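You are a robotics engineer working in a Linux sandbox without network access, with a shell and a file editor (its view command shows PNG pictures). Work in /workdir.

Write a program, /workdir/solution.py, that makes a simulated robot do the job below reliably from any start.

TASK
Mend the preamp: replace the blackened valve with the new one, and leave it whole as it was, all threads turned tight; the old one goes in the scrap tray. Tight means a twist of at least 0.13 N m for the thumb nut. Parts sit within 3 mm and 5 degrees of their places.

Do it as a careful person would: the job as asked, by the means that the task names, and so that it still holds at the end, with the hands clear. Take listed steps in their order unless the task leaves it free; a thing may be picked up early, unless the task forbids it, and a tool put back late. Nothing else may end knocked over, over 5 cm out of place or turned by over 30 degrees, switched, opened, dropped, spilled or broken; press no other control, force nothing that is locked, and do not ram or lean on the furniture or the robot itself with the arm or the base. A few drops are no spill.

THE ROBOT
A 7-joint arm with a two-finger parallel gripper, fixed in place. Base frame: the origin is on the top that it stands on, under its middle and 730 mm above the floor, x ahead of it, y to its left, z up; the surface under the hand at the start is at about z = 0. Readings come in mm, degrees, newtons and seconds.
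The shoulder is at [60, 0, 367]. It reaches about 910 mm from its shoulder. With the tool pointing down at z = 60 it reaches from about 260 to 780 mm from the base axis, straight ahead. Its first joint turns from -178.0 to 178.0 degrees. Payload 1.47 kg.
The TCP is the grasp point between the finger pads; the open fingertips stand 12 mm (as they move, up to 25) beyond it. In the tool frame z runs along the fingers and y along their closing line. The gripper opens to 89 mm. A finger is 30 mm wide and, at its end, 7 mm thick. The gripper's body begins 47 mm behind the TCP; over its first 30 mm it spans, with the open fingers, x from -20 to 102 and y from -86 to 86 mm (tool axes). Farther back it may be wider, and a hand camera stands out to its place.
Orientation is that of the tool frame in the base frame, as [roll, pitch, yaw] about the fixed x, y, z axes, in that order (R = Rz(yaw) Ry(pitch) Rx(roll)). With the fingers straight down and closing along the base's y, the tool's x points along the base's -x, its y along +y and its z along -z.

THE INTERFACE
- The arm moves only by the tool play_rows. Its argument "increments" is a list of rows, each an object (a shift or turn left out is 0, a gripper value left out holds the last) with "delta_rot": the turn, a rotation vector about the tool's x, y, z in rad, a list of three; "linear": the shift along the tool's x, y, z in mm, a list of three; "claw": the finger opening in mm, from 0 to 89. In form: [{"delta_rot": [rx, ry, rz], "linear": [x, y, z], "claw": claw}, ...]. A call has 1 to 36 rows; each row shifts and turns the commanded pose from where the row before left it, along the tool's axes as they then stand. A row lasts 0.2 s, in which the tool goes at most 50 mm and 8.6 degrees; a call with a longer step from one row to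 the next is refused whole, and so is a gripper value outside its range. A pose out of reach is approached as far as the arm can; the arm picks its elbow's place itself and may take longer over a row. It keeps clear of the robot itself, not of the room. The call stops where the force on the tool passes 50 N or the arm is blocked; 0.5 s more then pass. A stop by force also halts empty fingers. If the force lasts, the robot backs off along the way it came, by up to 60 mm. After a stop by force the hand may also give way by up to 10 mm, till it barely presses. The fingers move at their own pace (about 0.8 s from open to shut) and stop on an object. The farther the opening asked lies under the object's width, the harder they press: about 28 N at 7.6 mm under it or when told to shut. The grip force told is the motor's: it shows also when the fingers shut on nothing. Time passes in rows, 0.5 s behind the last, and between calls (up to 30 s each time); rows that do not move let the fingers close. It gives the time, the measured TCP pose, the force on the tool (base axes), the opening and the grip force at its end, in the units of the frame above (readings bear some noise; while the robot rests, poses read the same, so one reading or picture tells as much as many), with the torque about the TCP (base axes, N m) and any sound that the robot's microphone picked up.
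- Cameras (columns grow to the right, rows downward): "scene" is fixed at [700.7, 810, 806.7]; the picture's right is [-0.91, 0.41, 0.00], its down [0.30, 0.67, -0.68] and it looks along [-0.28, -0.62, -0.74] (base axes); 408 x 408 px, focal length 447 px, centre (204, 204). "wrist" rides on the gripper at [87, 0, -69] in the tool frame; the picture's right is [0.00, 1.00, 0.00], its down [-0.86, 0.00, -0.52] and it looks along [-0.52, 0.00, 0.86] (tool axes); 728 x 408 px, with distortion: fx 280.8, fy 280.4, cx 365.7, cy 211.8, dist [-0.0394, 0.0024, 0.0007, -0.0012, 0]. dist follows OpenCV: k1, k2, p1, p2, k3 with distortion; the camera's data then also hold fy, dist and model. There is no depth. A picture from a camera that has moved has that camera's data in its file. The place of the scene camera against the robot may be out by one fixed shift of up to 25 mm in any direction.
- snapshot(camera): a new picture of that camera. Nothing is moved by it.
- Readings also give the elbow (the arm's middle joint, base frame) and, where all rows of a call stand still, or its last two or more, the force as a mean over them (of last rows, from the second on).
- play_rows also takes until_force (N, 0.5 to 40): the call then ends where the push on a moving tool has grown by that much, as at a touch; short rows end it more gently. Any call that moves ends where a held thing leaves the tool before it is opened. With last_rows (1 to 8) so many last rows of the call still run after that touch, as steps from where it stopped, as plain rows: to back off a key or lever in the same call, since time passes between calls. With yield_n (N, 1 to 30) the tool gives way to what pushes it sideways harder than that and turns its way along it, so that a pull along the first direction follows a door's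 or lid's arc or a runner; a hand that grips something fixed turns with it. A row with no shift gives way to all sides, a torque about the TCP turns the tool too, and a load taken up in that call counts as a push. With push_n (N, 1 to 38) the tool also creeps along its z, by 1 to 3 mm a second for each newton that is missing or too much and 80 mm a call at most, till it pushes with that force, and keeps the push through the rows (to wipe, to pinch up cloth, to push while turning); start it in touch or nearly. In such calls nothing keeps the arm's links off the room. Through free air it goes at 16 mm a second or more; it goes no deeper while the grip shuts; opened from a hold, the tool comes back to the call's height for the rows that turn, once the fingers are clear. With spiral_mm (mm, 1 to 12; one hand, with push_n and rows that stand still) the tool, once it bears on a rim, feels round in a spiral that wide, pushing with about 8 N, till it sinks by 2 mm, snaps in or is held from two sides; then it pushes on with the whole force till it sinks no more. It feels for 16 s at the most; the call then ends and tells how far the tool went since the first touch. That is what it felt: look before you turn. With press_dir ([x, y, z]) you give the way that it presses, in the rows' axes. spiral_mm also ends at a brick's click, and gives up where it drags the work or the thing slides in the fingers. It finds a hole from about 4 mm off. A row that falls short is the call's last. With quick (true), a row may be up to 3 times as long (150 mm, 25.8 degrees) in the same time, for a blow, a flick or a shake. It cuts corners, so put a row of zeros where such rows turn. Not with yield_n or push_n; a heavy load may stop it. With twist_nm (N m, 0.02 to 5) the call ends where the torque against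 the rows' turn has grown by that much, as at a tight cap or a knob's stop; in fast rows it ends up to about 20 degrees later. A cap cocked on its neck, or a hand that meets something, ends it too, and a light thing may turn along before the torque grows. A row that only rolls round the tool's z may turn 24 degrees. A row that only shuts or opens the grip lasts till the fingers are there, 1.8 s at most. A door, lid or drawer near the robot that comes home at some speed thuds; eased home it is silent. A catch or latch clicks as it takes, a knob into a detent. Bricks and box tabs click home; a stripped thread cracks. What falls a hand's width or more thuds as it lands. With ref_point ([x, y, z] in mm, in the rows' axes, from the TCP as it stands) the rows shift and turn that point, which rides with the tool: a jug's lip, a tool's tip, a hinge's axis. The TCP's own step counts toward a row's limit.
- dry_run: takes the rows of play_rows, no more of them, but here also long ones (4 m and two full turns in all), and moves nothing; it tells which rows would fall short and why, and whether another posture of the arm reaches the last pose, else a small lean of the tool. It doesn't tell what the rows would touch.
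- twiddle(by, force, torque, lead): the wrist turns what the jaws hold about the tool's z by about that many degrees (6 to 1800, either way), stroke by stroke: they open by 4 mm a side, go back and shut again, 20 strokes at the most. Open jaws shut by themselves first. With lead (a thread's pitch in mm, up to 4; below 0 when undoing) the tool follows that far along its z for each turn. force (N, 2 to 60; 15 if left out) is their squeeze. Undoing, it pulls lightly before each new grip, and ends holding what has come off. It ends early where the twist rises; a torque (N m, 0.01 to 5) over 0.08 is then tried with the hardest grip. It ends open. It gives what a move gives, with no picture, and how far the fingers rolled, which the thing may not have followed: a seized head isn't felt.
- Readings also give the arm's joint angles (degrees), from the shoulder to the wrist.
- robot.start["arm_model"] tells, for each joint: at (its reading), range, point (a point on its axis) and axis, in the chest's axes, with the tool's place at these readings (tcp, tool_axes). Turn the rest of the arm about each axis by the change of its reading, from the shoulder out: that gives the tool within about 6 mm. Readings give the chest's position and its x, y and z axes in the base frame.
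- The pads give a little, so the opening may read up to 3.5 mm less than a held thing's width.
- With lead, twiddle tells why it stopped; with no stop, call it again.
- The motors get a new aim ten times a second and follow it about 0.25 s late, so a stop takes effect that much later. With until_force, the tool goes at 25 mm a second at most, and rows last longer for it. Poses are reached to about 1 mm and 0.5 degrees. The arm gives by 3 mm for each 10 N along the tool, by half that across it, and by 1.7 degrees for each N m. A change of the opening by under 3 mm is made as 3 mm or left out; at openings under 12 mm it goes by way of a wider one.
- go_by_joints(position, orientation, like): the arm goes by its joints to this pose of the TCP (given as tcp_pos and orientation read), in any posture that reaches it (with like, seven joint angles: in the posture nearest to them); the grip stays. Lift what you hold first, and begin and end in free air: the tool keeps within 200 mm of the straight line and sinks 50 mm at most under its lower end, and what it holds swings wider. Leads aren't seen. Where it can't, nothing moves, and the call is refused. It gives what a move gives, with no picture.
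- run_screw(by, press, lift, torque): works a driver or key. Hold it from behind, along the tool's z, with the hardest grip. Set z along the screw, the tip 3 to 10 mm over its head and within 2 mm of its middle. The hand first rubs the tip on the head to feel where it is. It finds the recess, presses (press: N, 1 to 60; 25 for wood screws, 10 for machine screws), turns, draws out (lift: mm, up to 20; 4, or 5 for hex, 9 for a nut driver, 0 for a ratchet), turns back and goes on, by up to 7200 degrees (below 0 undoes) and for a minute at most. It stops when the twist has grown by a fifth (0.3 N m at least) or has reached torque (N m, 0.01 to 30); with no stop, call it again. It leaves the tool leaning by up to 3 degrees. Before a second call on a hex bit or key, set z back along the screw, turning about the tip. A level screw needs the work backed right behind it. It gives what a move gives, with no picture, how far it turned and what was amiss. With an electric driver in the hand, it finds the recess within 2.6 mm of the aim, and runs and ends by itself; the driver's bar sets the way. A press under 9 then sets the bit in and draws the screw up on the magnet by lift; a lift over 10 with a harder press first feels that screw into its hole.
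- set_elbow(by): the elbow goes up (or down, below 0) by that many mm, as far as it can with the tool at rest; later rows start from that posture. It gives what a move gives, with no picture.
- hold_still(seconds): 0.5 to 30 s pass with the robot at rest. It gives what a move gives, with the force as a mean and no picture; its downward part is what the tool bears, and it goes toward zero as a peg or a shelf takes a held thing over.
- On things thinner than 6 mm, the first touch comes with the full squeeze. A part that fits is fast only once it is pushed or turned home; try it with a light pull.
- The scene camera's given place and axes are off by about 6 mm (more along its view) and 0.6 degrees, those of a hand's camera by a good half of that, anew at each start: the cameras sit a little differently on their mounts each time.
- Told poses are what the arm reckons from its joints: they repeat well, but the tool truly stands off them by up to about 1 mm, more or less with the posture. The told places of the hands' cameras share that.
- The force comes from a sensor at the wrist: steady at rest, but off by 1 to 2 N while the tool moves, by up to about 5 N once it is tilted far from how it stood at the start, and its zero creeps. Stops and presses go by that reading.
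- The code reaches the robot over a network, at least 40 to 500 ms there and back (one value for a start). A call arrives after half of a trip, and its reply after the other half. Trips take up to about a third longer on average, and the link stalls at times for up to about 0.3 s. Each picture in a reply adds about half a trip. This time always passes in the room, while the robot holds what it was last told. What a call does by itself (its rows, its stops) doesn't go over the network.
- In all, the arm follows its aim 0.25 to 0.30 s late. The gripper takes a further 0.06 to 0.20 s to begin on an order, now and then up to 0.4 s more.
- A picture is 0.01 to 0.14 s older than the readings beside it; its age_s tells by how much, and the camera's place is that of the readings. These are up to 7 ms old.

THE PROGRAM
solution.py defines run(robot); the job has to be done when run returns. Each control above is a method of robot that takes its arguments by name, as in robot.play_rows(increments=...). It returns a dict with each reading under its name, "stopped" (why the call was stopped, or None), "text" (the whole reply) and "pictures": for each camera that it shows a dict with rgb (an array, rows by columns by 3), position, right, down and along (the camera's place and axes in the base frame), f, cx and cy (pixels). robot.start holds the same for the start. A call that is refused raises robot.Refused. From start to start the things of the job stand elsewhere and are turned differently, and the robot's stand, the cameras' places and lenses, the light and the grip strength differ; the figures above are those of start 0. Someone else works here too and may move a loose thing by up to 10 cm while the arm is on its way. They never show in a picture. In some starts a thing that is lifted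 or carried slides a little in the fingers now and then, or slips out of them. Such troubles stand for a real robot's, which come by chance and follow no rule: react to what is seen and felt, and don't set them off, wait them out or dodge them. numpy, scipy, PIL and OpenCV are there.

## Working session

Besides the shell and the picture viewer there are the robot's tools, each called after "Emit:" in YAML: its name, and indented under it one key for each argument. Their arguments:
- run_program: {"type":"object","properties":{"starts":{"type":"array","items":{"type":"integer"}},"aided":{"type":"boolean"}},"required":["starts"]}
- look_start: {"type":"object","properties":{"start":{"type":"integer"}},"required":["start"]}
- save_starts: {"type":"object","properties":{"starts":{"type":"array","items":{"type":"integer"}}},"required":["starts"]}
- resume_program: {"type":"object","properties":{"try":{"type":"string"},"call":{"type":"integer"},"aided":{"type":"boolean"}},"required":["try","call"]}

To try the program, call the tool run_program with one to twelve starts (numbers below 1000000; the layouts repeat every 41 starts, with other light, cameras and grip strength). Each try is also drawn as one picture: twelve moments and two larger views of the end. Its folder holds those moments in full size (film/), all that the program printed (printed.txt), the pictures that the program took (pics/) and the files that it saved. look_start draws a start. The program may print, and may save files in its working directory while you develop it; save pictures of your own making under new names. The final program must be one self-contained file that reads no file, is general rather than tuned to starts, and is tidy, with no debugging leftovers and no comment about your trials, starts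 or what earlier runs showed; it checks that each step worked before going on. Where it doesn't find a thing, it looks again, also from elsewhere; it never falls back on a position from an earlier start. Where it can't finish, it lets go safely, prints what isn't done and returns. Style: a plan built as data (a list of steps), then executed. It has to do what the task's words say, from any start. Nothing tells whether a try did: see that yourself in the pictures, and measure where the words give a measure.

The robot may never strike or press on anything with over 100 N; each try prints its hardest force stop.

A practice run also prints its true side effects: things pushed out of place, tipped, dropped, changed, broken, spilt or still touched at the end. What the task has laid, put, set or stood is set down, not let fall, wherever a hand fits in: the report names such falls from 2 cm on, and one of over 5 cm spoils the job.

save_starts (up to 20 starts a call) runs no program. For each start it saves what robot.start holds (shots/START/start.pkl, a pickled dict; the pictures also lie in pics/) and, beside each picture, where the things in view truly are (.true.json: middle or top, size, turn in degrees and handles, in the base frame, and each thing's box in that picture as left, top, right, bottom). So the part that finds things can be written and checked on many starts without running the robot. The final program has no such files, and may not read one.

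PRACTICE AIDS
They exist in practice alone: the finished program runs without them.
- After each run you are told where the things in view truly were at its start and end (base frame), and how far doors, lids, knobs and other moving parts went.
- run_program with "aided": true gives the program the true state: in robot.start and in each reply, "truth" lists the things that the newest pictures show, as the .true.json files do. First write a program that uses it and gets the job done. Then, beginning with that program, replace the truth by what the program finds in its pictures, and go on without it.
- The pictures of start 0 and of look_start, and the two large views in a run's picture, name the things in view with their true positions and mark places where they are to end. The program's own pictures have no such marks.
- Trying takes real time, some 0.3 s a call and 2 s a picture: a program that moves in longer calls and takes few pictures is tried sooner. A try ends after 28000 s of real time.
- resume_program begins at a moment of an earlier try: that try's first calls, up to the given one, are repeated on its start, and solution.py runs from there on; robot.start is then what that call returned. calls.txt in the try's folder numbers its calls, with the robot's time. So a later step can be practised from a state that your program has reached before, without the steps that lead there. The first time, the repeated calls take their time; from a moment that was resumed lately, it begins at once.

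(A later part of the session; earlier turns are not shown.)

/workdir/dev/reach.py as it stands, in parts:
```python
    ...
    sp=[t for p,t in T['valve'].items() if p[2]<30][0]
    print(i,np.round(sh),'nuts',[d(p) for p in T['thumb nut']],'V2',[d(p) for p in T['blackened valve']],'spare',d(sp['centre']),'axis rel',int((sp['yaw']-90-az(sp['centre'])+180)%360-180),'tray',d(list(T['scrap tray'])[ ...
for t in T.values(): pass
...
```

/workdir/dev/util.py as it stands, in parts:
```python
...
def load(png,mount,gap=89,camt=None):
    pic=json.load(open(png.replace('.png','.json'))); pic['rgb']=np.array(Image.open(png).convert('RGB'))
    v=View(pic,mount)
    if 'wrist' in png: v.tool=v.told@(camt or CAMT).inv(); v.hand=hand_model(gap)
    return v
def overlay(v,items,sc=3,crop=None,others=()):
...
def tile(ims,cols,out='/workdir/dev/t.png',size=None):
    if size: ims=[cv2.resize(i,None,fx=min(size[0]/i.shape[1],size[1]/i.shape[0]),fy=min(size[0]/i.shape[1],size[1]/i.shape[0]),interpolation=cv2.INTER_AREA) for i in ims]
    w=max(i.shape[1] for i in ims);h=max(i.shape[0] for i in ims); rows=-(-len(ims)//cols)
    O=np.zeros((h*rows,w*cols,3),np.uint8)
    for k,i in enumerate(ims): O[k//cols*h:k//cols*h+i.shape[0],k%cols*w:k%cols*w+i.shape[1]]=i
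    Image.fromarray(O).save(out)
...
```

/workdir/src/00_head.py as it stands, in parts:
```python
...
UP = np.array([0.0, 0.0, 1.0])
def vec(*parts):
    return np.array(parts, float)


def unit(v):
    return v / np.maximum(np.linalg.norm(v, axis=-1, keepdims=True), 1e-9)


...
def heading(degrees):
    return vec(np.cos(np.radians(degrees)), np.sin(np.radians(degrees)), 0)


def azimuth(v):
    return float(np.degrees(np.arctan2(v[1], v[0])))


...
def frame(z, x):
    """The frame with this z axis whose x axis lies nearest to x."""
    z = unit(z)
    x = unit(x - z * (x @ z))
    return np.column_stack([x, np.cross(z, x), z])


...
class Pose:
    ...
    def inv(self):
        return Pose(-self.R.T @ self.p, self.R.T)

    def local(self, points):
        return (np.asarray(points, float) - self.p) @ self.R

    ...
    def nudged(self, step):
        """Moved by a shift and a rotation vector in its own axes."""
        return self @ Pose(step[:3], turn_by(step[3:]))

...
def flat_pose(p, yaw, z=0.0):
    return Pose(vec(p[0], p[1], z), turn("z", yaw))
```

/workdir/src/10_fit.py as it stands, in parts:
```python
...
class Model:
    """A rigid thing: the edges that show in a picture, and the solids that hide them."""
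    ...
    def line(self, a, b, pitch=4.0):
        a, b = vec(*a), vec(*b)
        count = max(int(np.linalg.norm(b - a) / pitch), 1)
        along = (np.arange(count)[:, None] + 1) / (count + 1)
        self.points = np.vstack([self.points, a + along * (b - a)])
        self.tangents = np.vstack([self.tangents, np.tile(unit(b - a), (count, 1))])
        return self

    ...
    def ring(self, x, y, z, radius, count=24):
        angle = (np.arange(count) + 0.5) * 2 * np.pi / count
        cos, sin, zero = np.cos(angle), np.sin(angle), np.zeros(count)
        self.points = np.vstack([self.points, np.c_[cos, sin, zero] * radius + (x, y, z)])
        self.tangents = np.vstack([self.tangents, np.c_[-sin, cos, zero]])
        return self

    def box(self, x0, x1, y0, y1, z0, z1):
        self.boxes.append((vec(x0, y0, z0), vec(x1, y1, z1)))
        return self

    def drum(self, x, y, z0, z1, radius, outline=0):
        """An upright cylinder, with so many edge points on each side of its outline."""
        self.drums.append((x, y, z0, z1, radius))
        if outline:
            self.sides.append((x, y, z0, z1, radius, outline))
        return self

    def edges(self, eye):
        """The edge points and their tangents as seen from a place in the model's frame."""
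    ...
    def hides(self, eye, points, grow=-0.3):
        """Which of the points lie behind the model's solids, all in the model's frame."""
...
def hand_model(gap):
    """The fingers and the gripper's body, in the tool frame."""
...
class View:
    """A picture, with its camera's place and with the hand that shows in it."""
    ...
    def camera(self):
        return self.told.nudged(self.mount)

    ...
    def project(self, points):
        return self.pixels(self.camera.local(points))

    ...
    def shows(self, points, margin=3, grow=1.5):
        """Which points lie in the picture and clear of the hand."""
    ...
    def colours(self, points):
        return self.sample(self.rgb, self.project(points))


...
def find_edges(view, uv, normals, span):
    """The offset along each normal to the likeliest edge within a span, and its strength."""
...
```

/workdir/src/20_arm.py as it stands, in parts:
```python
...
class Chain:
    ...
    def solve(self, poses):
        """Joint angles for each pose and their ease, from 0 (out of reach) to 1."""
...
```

View /workdir/dev/t.png

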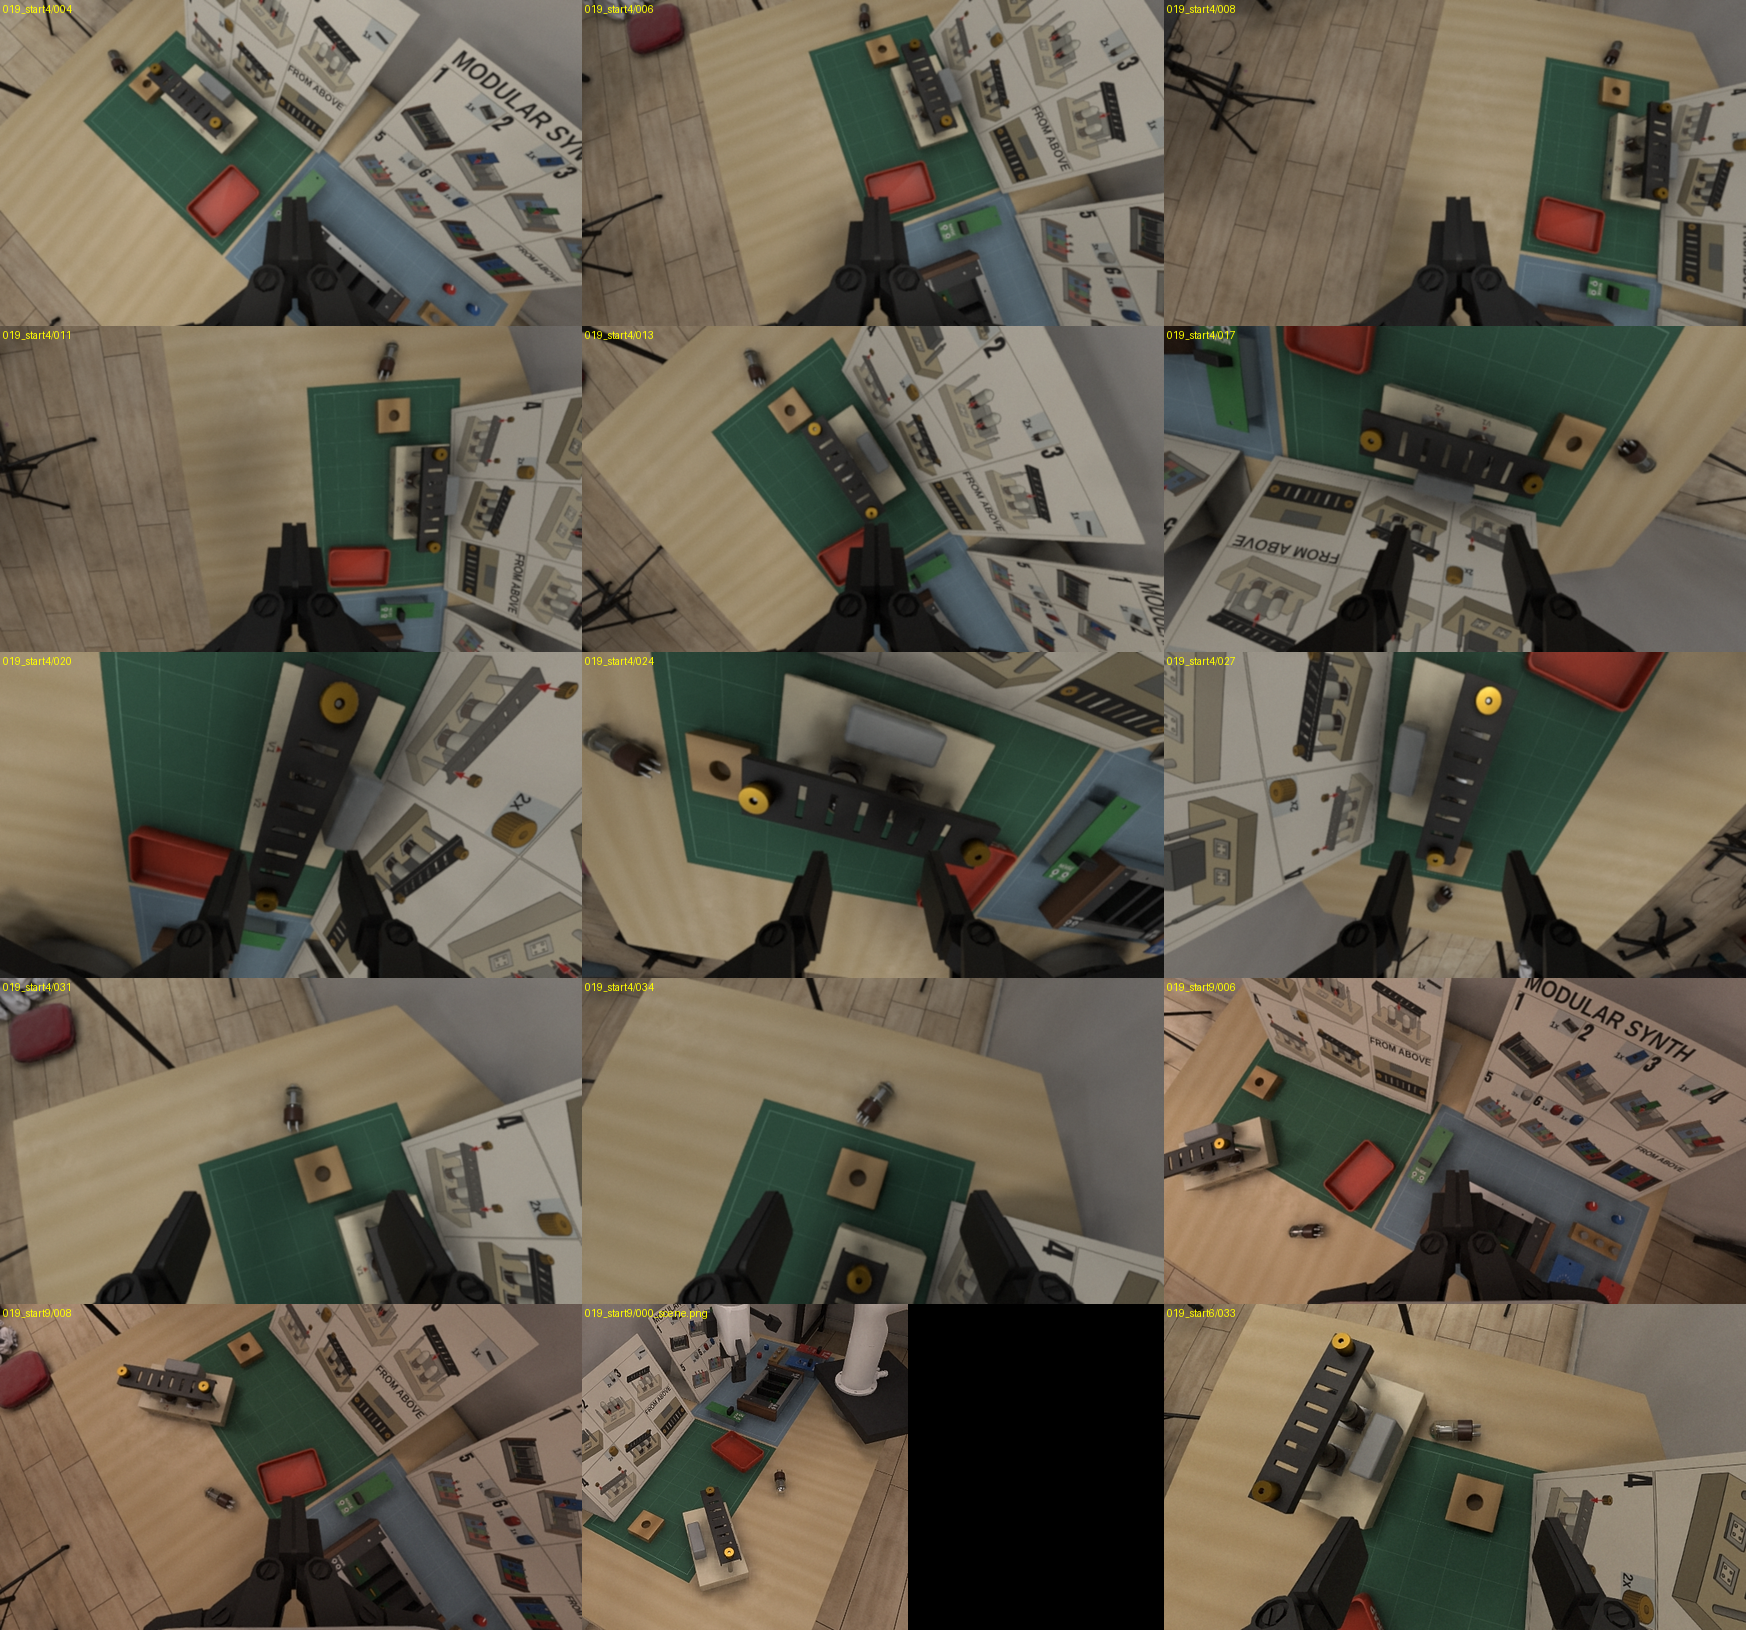

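```bash
cd /workdir; cat >> dev/util.py <<'E'
def collected(folder):
    log,truth,cp,cR,az=pickle.load(open(folder+'/log.pkl','rb')); files=sorted(glob.glob(folder+'/pics/*wrist.png'))[1:]
    cam=Pose(cp,cR); mount=np.zeros(6); out={}
    for (tag,pic,gap,*_),f in zip(log,files):
        pic=dict(pic,rgb=np.array(Image.open(f).convert('RGB'))); v=View(pic,mount); v.tool=v.told@cam.inv(); v.hand=hand_model(gap); v.gap=gap
        out.setdefault(tag,[]).append(v)
    T={}
    for t in truth: T[t['name'] if not(t['name']=='valve' and t['centre'][2]<30) else 'spare']=flat_pose(t['centre'],t['yaw'])
    T['preamp']=flat_pose(T['valve guard'].p,T['valve guard'].yaw)
    return out,T,mount
E
cat > dev/c1.py <<'E'
from util import *
g=lambda x0,x1,y0,y1,z:np.array([(x,y,z) for x in np.linspace(x0,x1,7) for y in np.linspace(y0,y1,5)])
def lg(c): c=np.log(c+6.); return np.array([c[0]-c[1],c[2]-c[1],c[1]])
for i in range(12):
    V,T,m=collected(f'/workdir/runs/019_start{i}'); P=T['preamp']; B=T['valve block']
    pts={'wood':B(g(-20,200,-300,-260,0)),'mat':B(g(-20,20,-80,-50,0)),'block':B(g(-25,25,18,26,20)),'chassis':P(g(50,90,45,65,33)),'trafo':P(g(-25,25,46,56,78)),'guard':P(g(-60,60,16,19,105)),'tray':T['scrap tray'](g(-20,20,-30,30,4)),'blue':B(g(480,560,60,90,0))}
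    res={}
    for k,p in pts.items():
        cs=[np.median(v.colours(p),0) for v in V['survey']+V['spare'] if v.shows(p).all()]
        res[k]=np.array([lg(c) for c in cs]) if cs else np.full((1,3),np.nan)
    w=np.median(res['wood'],0)
    print(i,'wood',w,res['wood'].std(0),*[f"{k}{np.median(r,0)-w}".replace(' ',',').replace(',,',',').replace(',,',',') for k,r in res.items() if k!='wood'])
E
cd dev; python c1.py
```

```text
0 wood [ 0.1  -0.16  4.98] [0.03 0.07 0.29] mat[-0.54,0.01,-0.53] block[,0.11,-0.16,-0.08] chassis[-0.05,0.06,0.15] trafo[-0.12,0.21,-0.1,] guard[-0.09,0.19,-0.82] tray[,0.83,-0.02,-0.89] blue[-0.25,0.3,-0.39]
1 wood [ 0.05 -0.13  4.68] [0.04 0.1  0.36] mat[-0.51,-0.02,-0.38] block[,0.13,-0.17,0.06] chassis[-0.01,0.03,0.31] trafo[-0.08,0.18,0.09] guard[-0.05,0.11,-1.1,] tray[,0.84,-0.02,-0.64] blue[-0.23,0.27,-0.12]
2 wood [ 0.11 -0.21  4.85] [0.01 0.01 0.06] mat[-0.56,0.03,-0.58] block[,0.09,-0.12,-0.15] chassis[-0.05,0.07,0.04] trafo[-0.08,0.16,-0.36] guard[-0.1,0.21,-0.88] tray[,0.78,0.03,-0.88] blue[-0.28,0.32,-0.42]
3 wood [ 0.05 -0.12  4.79] [0.04 0.08 0.3 ] mat[-0.54,-0.03,-0.39] block[,0.1,-0.18,0.02] chassis[-0.03,0.02,0.21] trafo[-0.1,0.17,0.,] guard[-0.08,0.15,-0.6,] tray[,0.81,-0.04,-0.74] blue[-0.25,0.26,-0.21]
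4 wood [ 0.1  -0.23  4.98] [0.   0.01 0.05] mat[-0.55,0.03,-0.63] block[,0.09,-0.11,-0.22] chassis[-0.05,0.07,-0.21] trafo[-0.12,0.22,-0.3,] guard[-0.07,0.19,-1.,] tray[,0.8,0.02,-0.87] blue[-0.27,0.32,-0.29]
5 wood [ 0.11 -0.15  4.76] [0.02 0.08 0.31] mat[-0.56,0.01,-0.51] block[,0.09,-0.12,-0.07] chassis[-0.05,0.07,0.13] trafo[-0.12,0.22,-0.06] guard[-0.1,0.2,-0.72] tray[,0.81,0.03,-0.86] blue[-0.28,0.31,-0.34]
6 wood [ 0.16 -0.29  4.87] [0.01 0.02 0.05] mat[-0.56,0.04,-0.7,] block[,0.09,-0.11,-0.17] chassis[-0.06,0.08,0.06] trafo[-0.13,0.24,-0.14] guard[-0.11,0.23,-0.81] tray[,0.69,0.09,-0.74] blue[-0.28,0.33,-0.42]
7 wood [ 0.09 -0.18  4.93] [0.   0.01 0.08] mat[-0.56,0.02,-0.56] block[,0.1,-0.14,-0.1,] chassis[nan,nan,nan] trafo[-0.11,0.21,-0.19] guard[nan,nan,nan] tray[,0.75,0.02,-0.8,] blue[-0.27,0.31,-0.44]
8 wood [ 0.09 -0.18  4.91] [0.04 0.09 0.38] mat[-0.55,0.02,-0.55] block[,0.09,-0.13,-0.14] chassis[-0.06,0.06,0.02] trafo[-0.12,0.22,-0.22] guard[-0.09,0.21,-0.87] tray[,0.77,0.01,-0.83] blue[-0.27,0.32,-0.39]
9 wood [ 0.22 -0.27  4.92] [0.01 0.02 0.02] mat[-0.52,0.02,-0.65] block[,0.09,-0.13,-0.15] chassis[-0.05,0.09,0.1,] trafo[-0.11,0.21,-0.16] guard[-0.07,0.22,-0.82] tray[,0.72,0.04,-0.88] blue[-0.26,0.31,-0.48]
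10 wood [ 0.11 -0.14  4.65] [0.03 0.06 0.28] mat[-0.5,-0.02,-0.3,] block[,0.09,-0.15,-0.09] chassis[-0.02,0.02,0.4,] trafo[-0.09,0.17,0.17] guard[-0.02,0.08,-0.58] tray[,0.69,0.04,-0.38] blue[-0.22,0.27,-0.05]
11 wood [ 0.1  -0.11  4.53] [0.04 0.06 0.27] mat[-0.49,-0.08,-0.32] block[,0.16,-0.23,0.1,] chassis[,0.01,-0.04,0.33] trafo[-0.06,0.12,0.05] guard[-0.03,0.1,-0.55] tray[,0.85,-0.08,-0.69] blue[-0.22,0.22,-0.2,]
```

```bash
cd /workdir; cat > dev/v1.py <<'E'
from util import *
m=pickle.load(open('geo1.pkl','rb'))[0]; R='/workdir/runs/'
ims=[]
def crop(f,p,half=50):
    v=load(R+f+'_wrist.png',m); u=v.project(vec(*p)); d=np.linalg.norm(v.camera.p-p); h=int(half*281/d*1.15)
    pad=cv2.copyMakeBorder(v.rgb,300,300,300,300,0); x,y=int(u[0])+300,int(u[1])+300
    return cv2.resize(np.clip(pad[y-h:y+h,x-h:x+h]*1.5,0,255).astype(np.uint8),(400,400),interpolation=cv2.INTER_CUBIC)
for n in ('017','019','021','026'): ims.append(crop('005_start0/pics/'+n,(405,238,15)))
print(sorted(os.listdir(R+'011_start0/pics'))[1::2])
for n in (248,250,252,254,201,205,209,217):
    f=R+f'011_start0/pics/{n}_wrist.png'
    if os.path.exists(f): ims.append(cv2.resize(np.clip(np.array(Image.open(f).convert('RGB'))[:330,200:530]*1.5,0,255).astype(np.uint8),(400,400),interpolation=cv2.INTER_CUBIC))
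tile(ims,4)
E
cd dev; python v1.py
```

```text
['201_wrist.png', '203_wrist.png', '205_wrist.png', '217_wrist.png', '248_wrist.png', '250_wrist.png', '252_wrist.png', '254_wrist.png', '256_wrist.png', '259_wrist.png', '261_wrist.png']
```

View /workdir/dev/t.png

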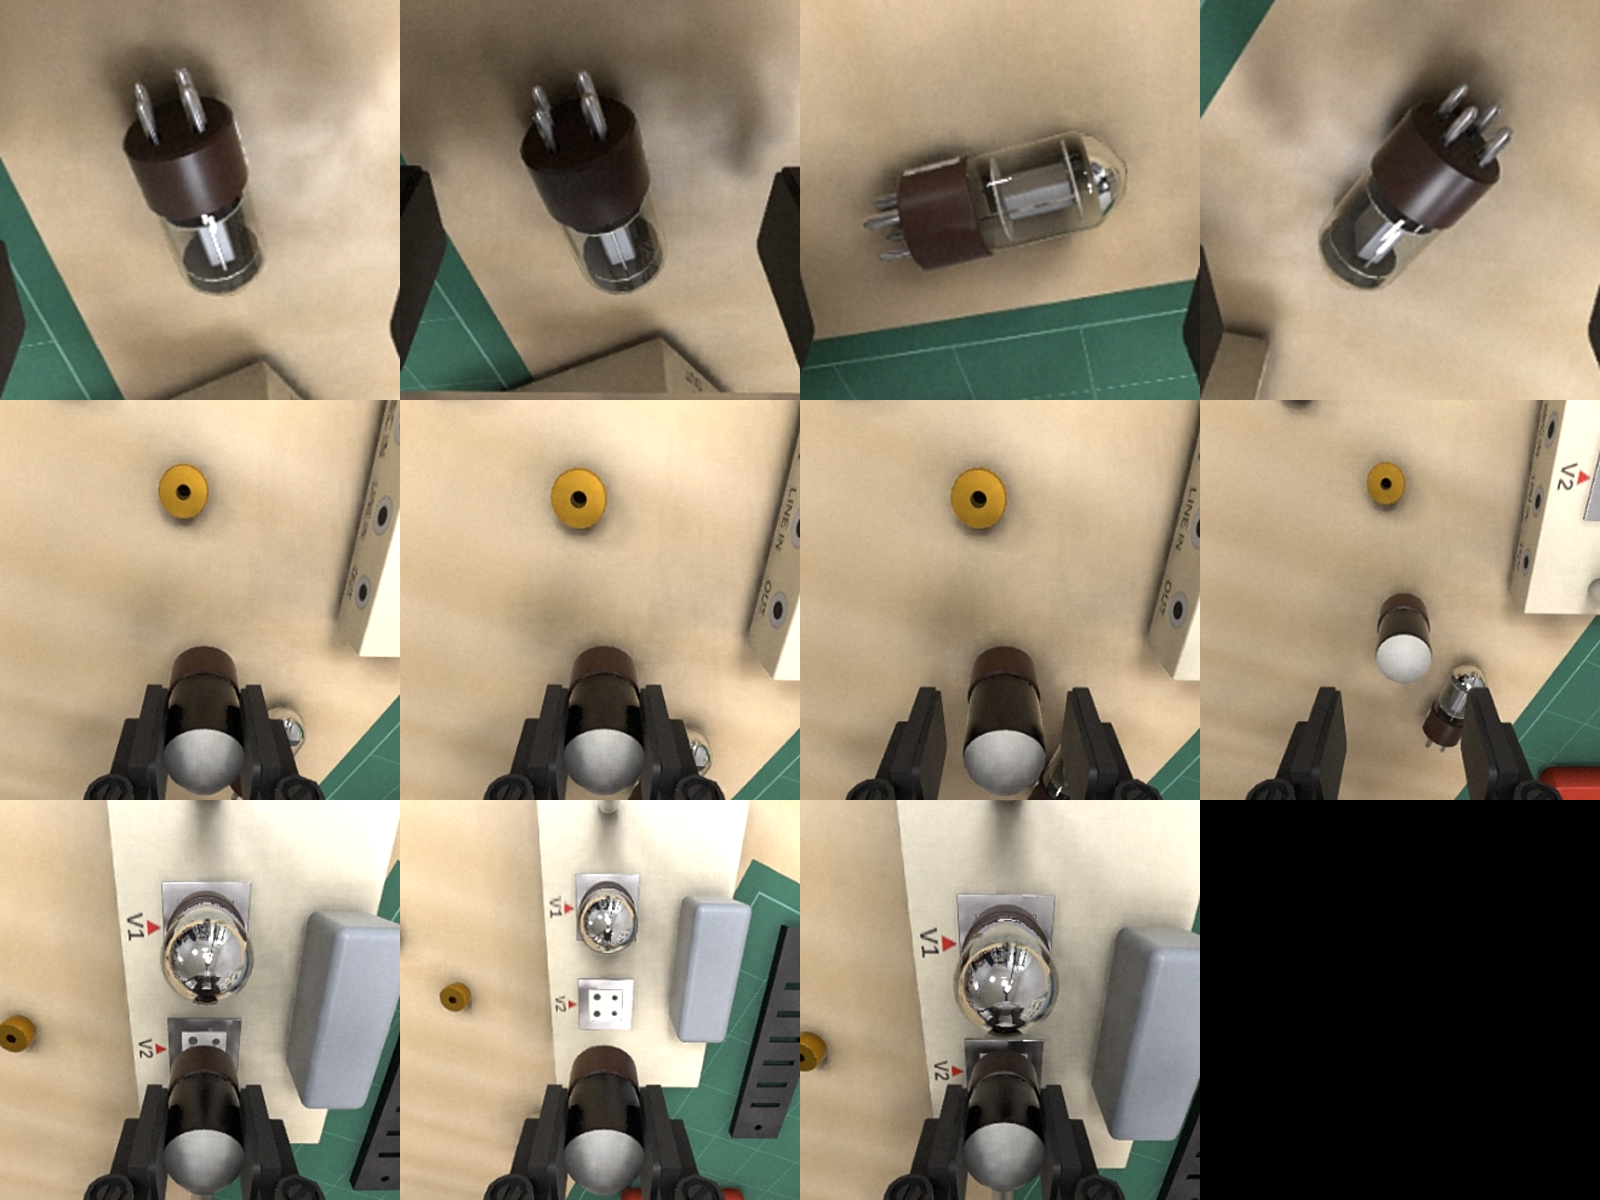

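```bash
cd /workdir/dev; cat >> util.py <<'E'
def dimfit(build,D0,groups,free,spans=(6,5,4,3,2,2,1.5,1.5),prior=2):
    "groups: list of [views, pose, slack6]"
    D=dict(D0); n=len(free); x=np.r_[[D[k] for k in free],np.zeros(6*len(groups))]; x0=x.copy()
    sl=np.r_[np.full(n,prior),np.concatenate([g[2] for g in groups])]
    def setx(x):
        D.update(zip(free,x[:n])); return build(type('D',(),D)),[g[1].nudged(x[n+6*i:n+6*i+6]) for i,g in enumerate(groups)]
    for span in spans:
        m,ps=setx(x); obs=[]
        for gi,g in enumerate(groups):
            for v in g[0]:
                A=ps[gi]; eye=A.local(v.camera.p); P,T=m.edges(eye); k=np.where(v.shows(A(P),span+2)&~m.hides(eye,P))[0]
                uv=v.project(A(P[k])); t=unit(v.project(A(P[k]+.01*T[k]))-uv); nn=t[:,::-1]*(1,-1); off,st=find_edges(v,uv,nn,span)
                obs.append((gi,v,k,uv+nn*off[:,None],nn,np.sqrt(np.clip((st-.15)/.6,0,1))))
        def res(x):
            m,ps=setx(x); r=[]
            for gi,v,k,q,nn,w in obs:
                A=ps[gi]; P,T=m.edges(A.local(v.camera.p)); r.append(w*((v.project(A(P[np.minimum(k,len(P)-1)]))-q)*nn).sum(1)/(0.3*span))
            return np.concatenate(r+[(x-x0)/sl])
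        r=res(x); J=np.stack([(res(x+1e-6*e)-r)/1e-6 for e in np.eye(len(x))],1); N=len(r)-len(x); d=np.zeros(len(x))
        for it in range(5):
            w=1/(1+(r+J@d)**2); w[N:]=1; d=-np.linalg.solve(J.T@(J*w[:,None]),J.T@(w*r))
        x=x+d
    print('res',np.median(np.abs(res(x)[:N]))*.3*span,{k:round(float(D[k]),2) for k in free})
    return setx(x)
E
cat > v2.py <<'E'
from util import *
m=pickle.load(open('geo1.pkl','rb'))[0]; R='/workdir/runs/'
def build(d):
    M=Model().ring(0,0,0,d.r,32).ring(0,0,d.h,d.r,32).drum(0,0,0,d.h,d.r,outline=8).drum(0,0,d.h,46,d.g,outline=8)
    M.drums.pop()
    return M
V=[load(R+f'005_start0/pics/{n}_wrist.png',m) for n in('017','019','021','026')]
a=heading(32); P=Pose(vec(405,238,15)-a*25,frame(a,UP))
M,ps=dimfit(build,dict(r=15,h=22,g=14),[[V,P,vec(5,5,5,.2,.2,1e-4)]],['r','h','g'],spans=(8,8,6,5,4,3,2,2,1.5))
p=ps[0]; print(p.p,p.R[:,2],azimuth(p.R[:,2]),p((0,0,25)))
E=Model().line((0,-14,48),(0,-10,58),3).line((0,14,48),(0,10,58),3).line((0,-3,62),(0,3,62),2)
for s in(-1,1):
  for t in(-1,1): E.line((5.8*s,5.8*t,0),(5.8*s,5.8*t,-12),3)
ims=[overlay(v,[(M,p),(E,p)],sc=6,crop='auto') for v in V]
def build2(d):
    M=Model(); 
    def L(a,b,n): M.line(a,b,np.linalg.norm(vec(*a)-vec(*b))/(n+.5))
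    for y in(d.y0,d.y1):
        for z in(33,d.z): L((-30,y,z),(30,y,z),10)
    for x in(-d.x,d.x):
        for z in(33,d.z): L((x,d.y0+4,z),(x,d.y1-4,z),5)
        for y in(d.y0,d.y1): L((x,y,36),(x,y,d.z-4),6)
    return M.box(-d.x,d.x,d.y0,d.y1,33,d.z)
V=[load(R+f'010_start0/pics/{n}_wrist.png',m) for n in(168,170,172,175,177,179,181,183)]
A=flat_pose((537,379.3),-113.3)
M,ps=dimfit(build2,dict(x=37,y0=38,y1=65,z=77),[[V,A,vec(.3,.3,.01,1e-4,1e-4,.003)]],['x','y0','y1','z'],spans=(8,8,6,5,4,3,2,2,1.5),prior=4)
ims+=[overlay(v,[(M,ps[0])],sc=4,crop='auto') for v in V[::2]]
tile(ims,4,size=(450,450))
E
python v2.py
```

```text
res 0.4309617865005322 {'r': 14.32, 'h': 22.8, 'g': 12.81}
[387.13 219.39  16.64] [ 0.7   0.71 -0.08] 45.58152823080493 [404.56 237.18  14.52]
res 0.42314841988456386 {'x': 37.23, 'y0': 42.15, 'y1': 68.88, 'z': 72.62}
```

View /workdir/dev/t.png

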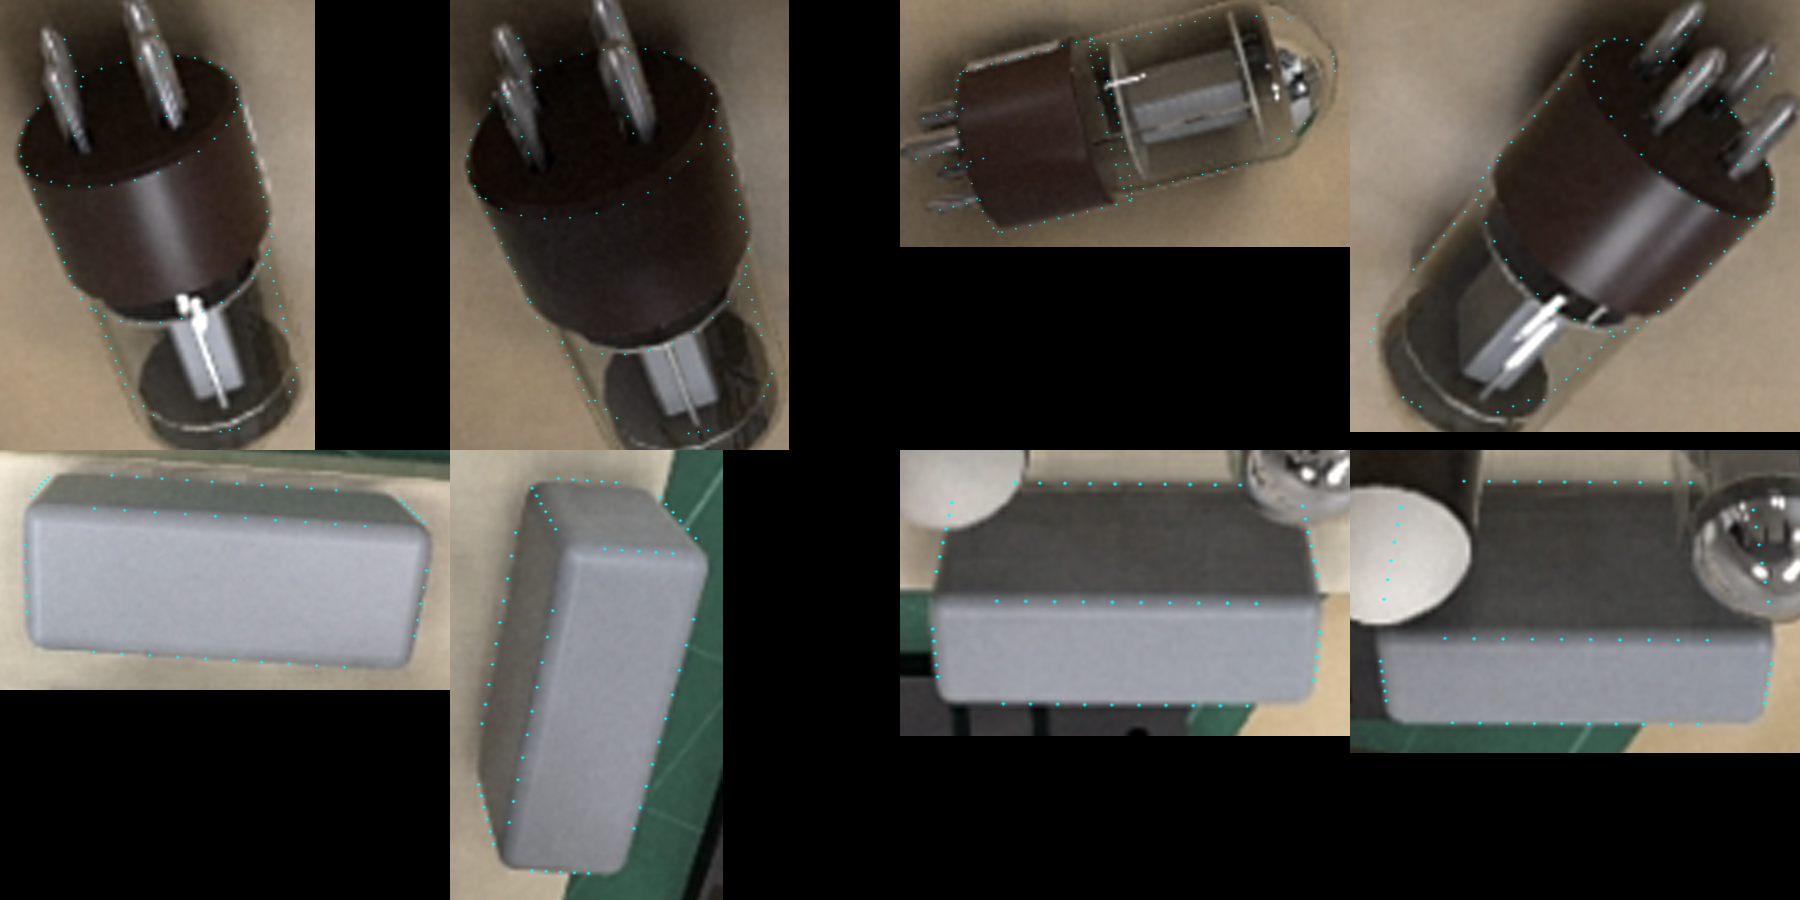

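```bash
cd /workdir/dev; cat > v3.py <<'E'
from util import *
m=pickle.load(open('geo1.pkl','rb'))[0]; R='/workdir/runs/'
def build(d):
    M=Model().ring(0,0,0,d.r0,32).ring(0,0,d.h,d.r,32).drum(0,0,0,d.h,d.r,outline=8).drum(0,0,d.h+3,46,d.g,outline=8)
    M.drums.pop(); M.drums[0]=(0,0,0,d.h,d.r0)
    return M
V=[load(R+f'005_start0/pics/{n}_wrist.png',m) for n in('017','019','021','026')]
a=heading(45); P=Pose(vec(387.3,219.6,15.5),frame(a-UP*0.035,UP))
V2=[load(R+f'011_start0/pics/{n}_wrist.png',m,g) for n,g in((250,28),(252,45),(254,45))]
t=V2[0].tool; print(t.p)
M,ps=dimfit(build,dict(r=15,r0=14.8,h=19,g=14),[[V,P,vec(2,2,2,.05,.05,1e-4)],[V2[1:],flat_pose(t.p,0,12),vec(2,2,2,.01,.01,1e-4)]],['r','r0','h','g'],spans=(4,3,3,2,2,1.5,1.5))
p=ps[0]; print(p.p,p.R[:,2],azimuth(p.R[:,2]),p((0,0,25)),ps[1].p)
E=Model().line((0,-14,48),(0,-10,58),3).line((0,14,48),(0,10,58),3).line((0,-3,62),(0,3,62),2)
ims=[overlay(v,[(M,p),(E,p)],sc=6,crop='auto') for v in V]+[overlay(v,[(M,ps[1])],sc=6,crop='auto') for v in V2]
tile(ims,4,size=(450,450))
E
python v3.py
```

```text
[398.42 318.56  66.87]
res 0.3396307004502409 {'r': 14.73, 'r0': 14.83, 'h': 19.03, 'g': 13.33}
[387.7  219.81  15.57] [ 0.68  0.73 -0.05] 46.91482118191094 [404.75 238.04  14.36] [398.08 317.84  11.83]
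```

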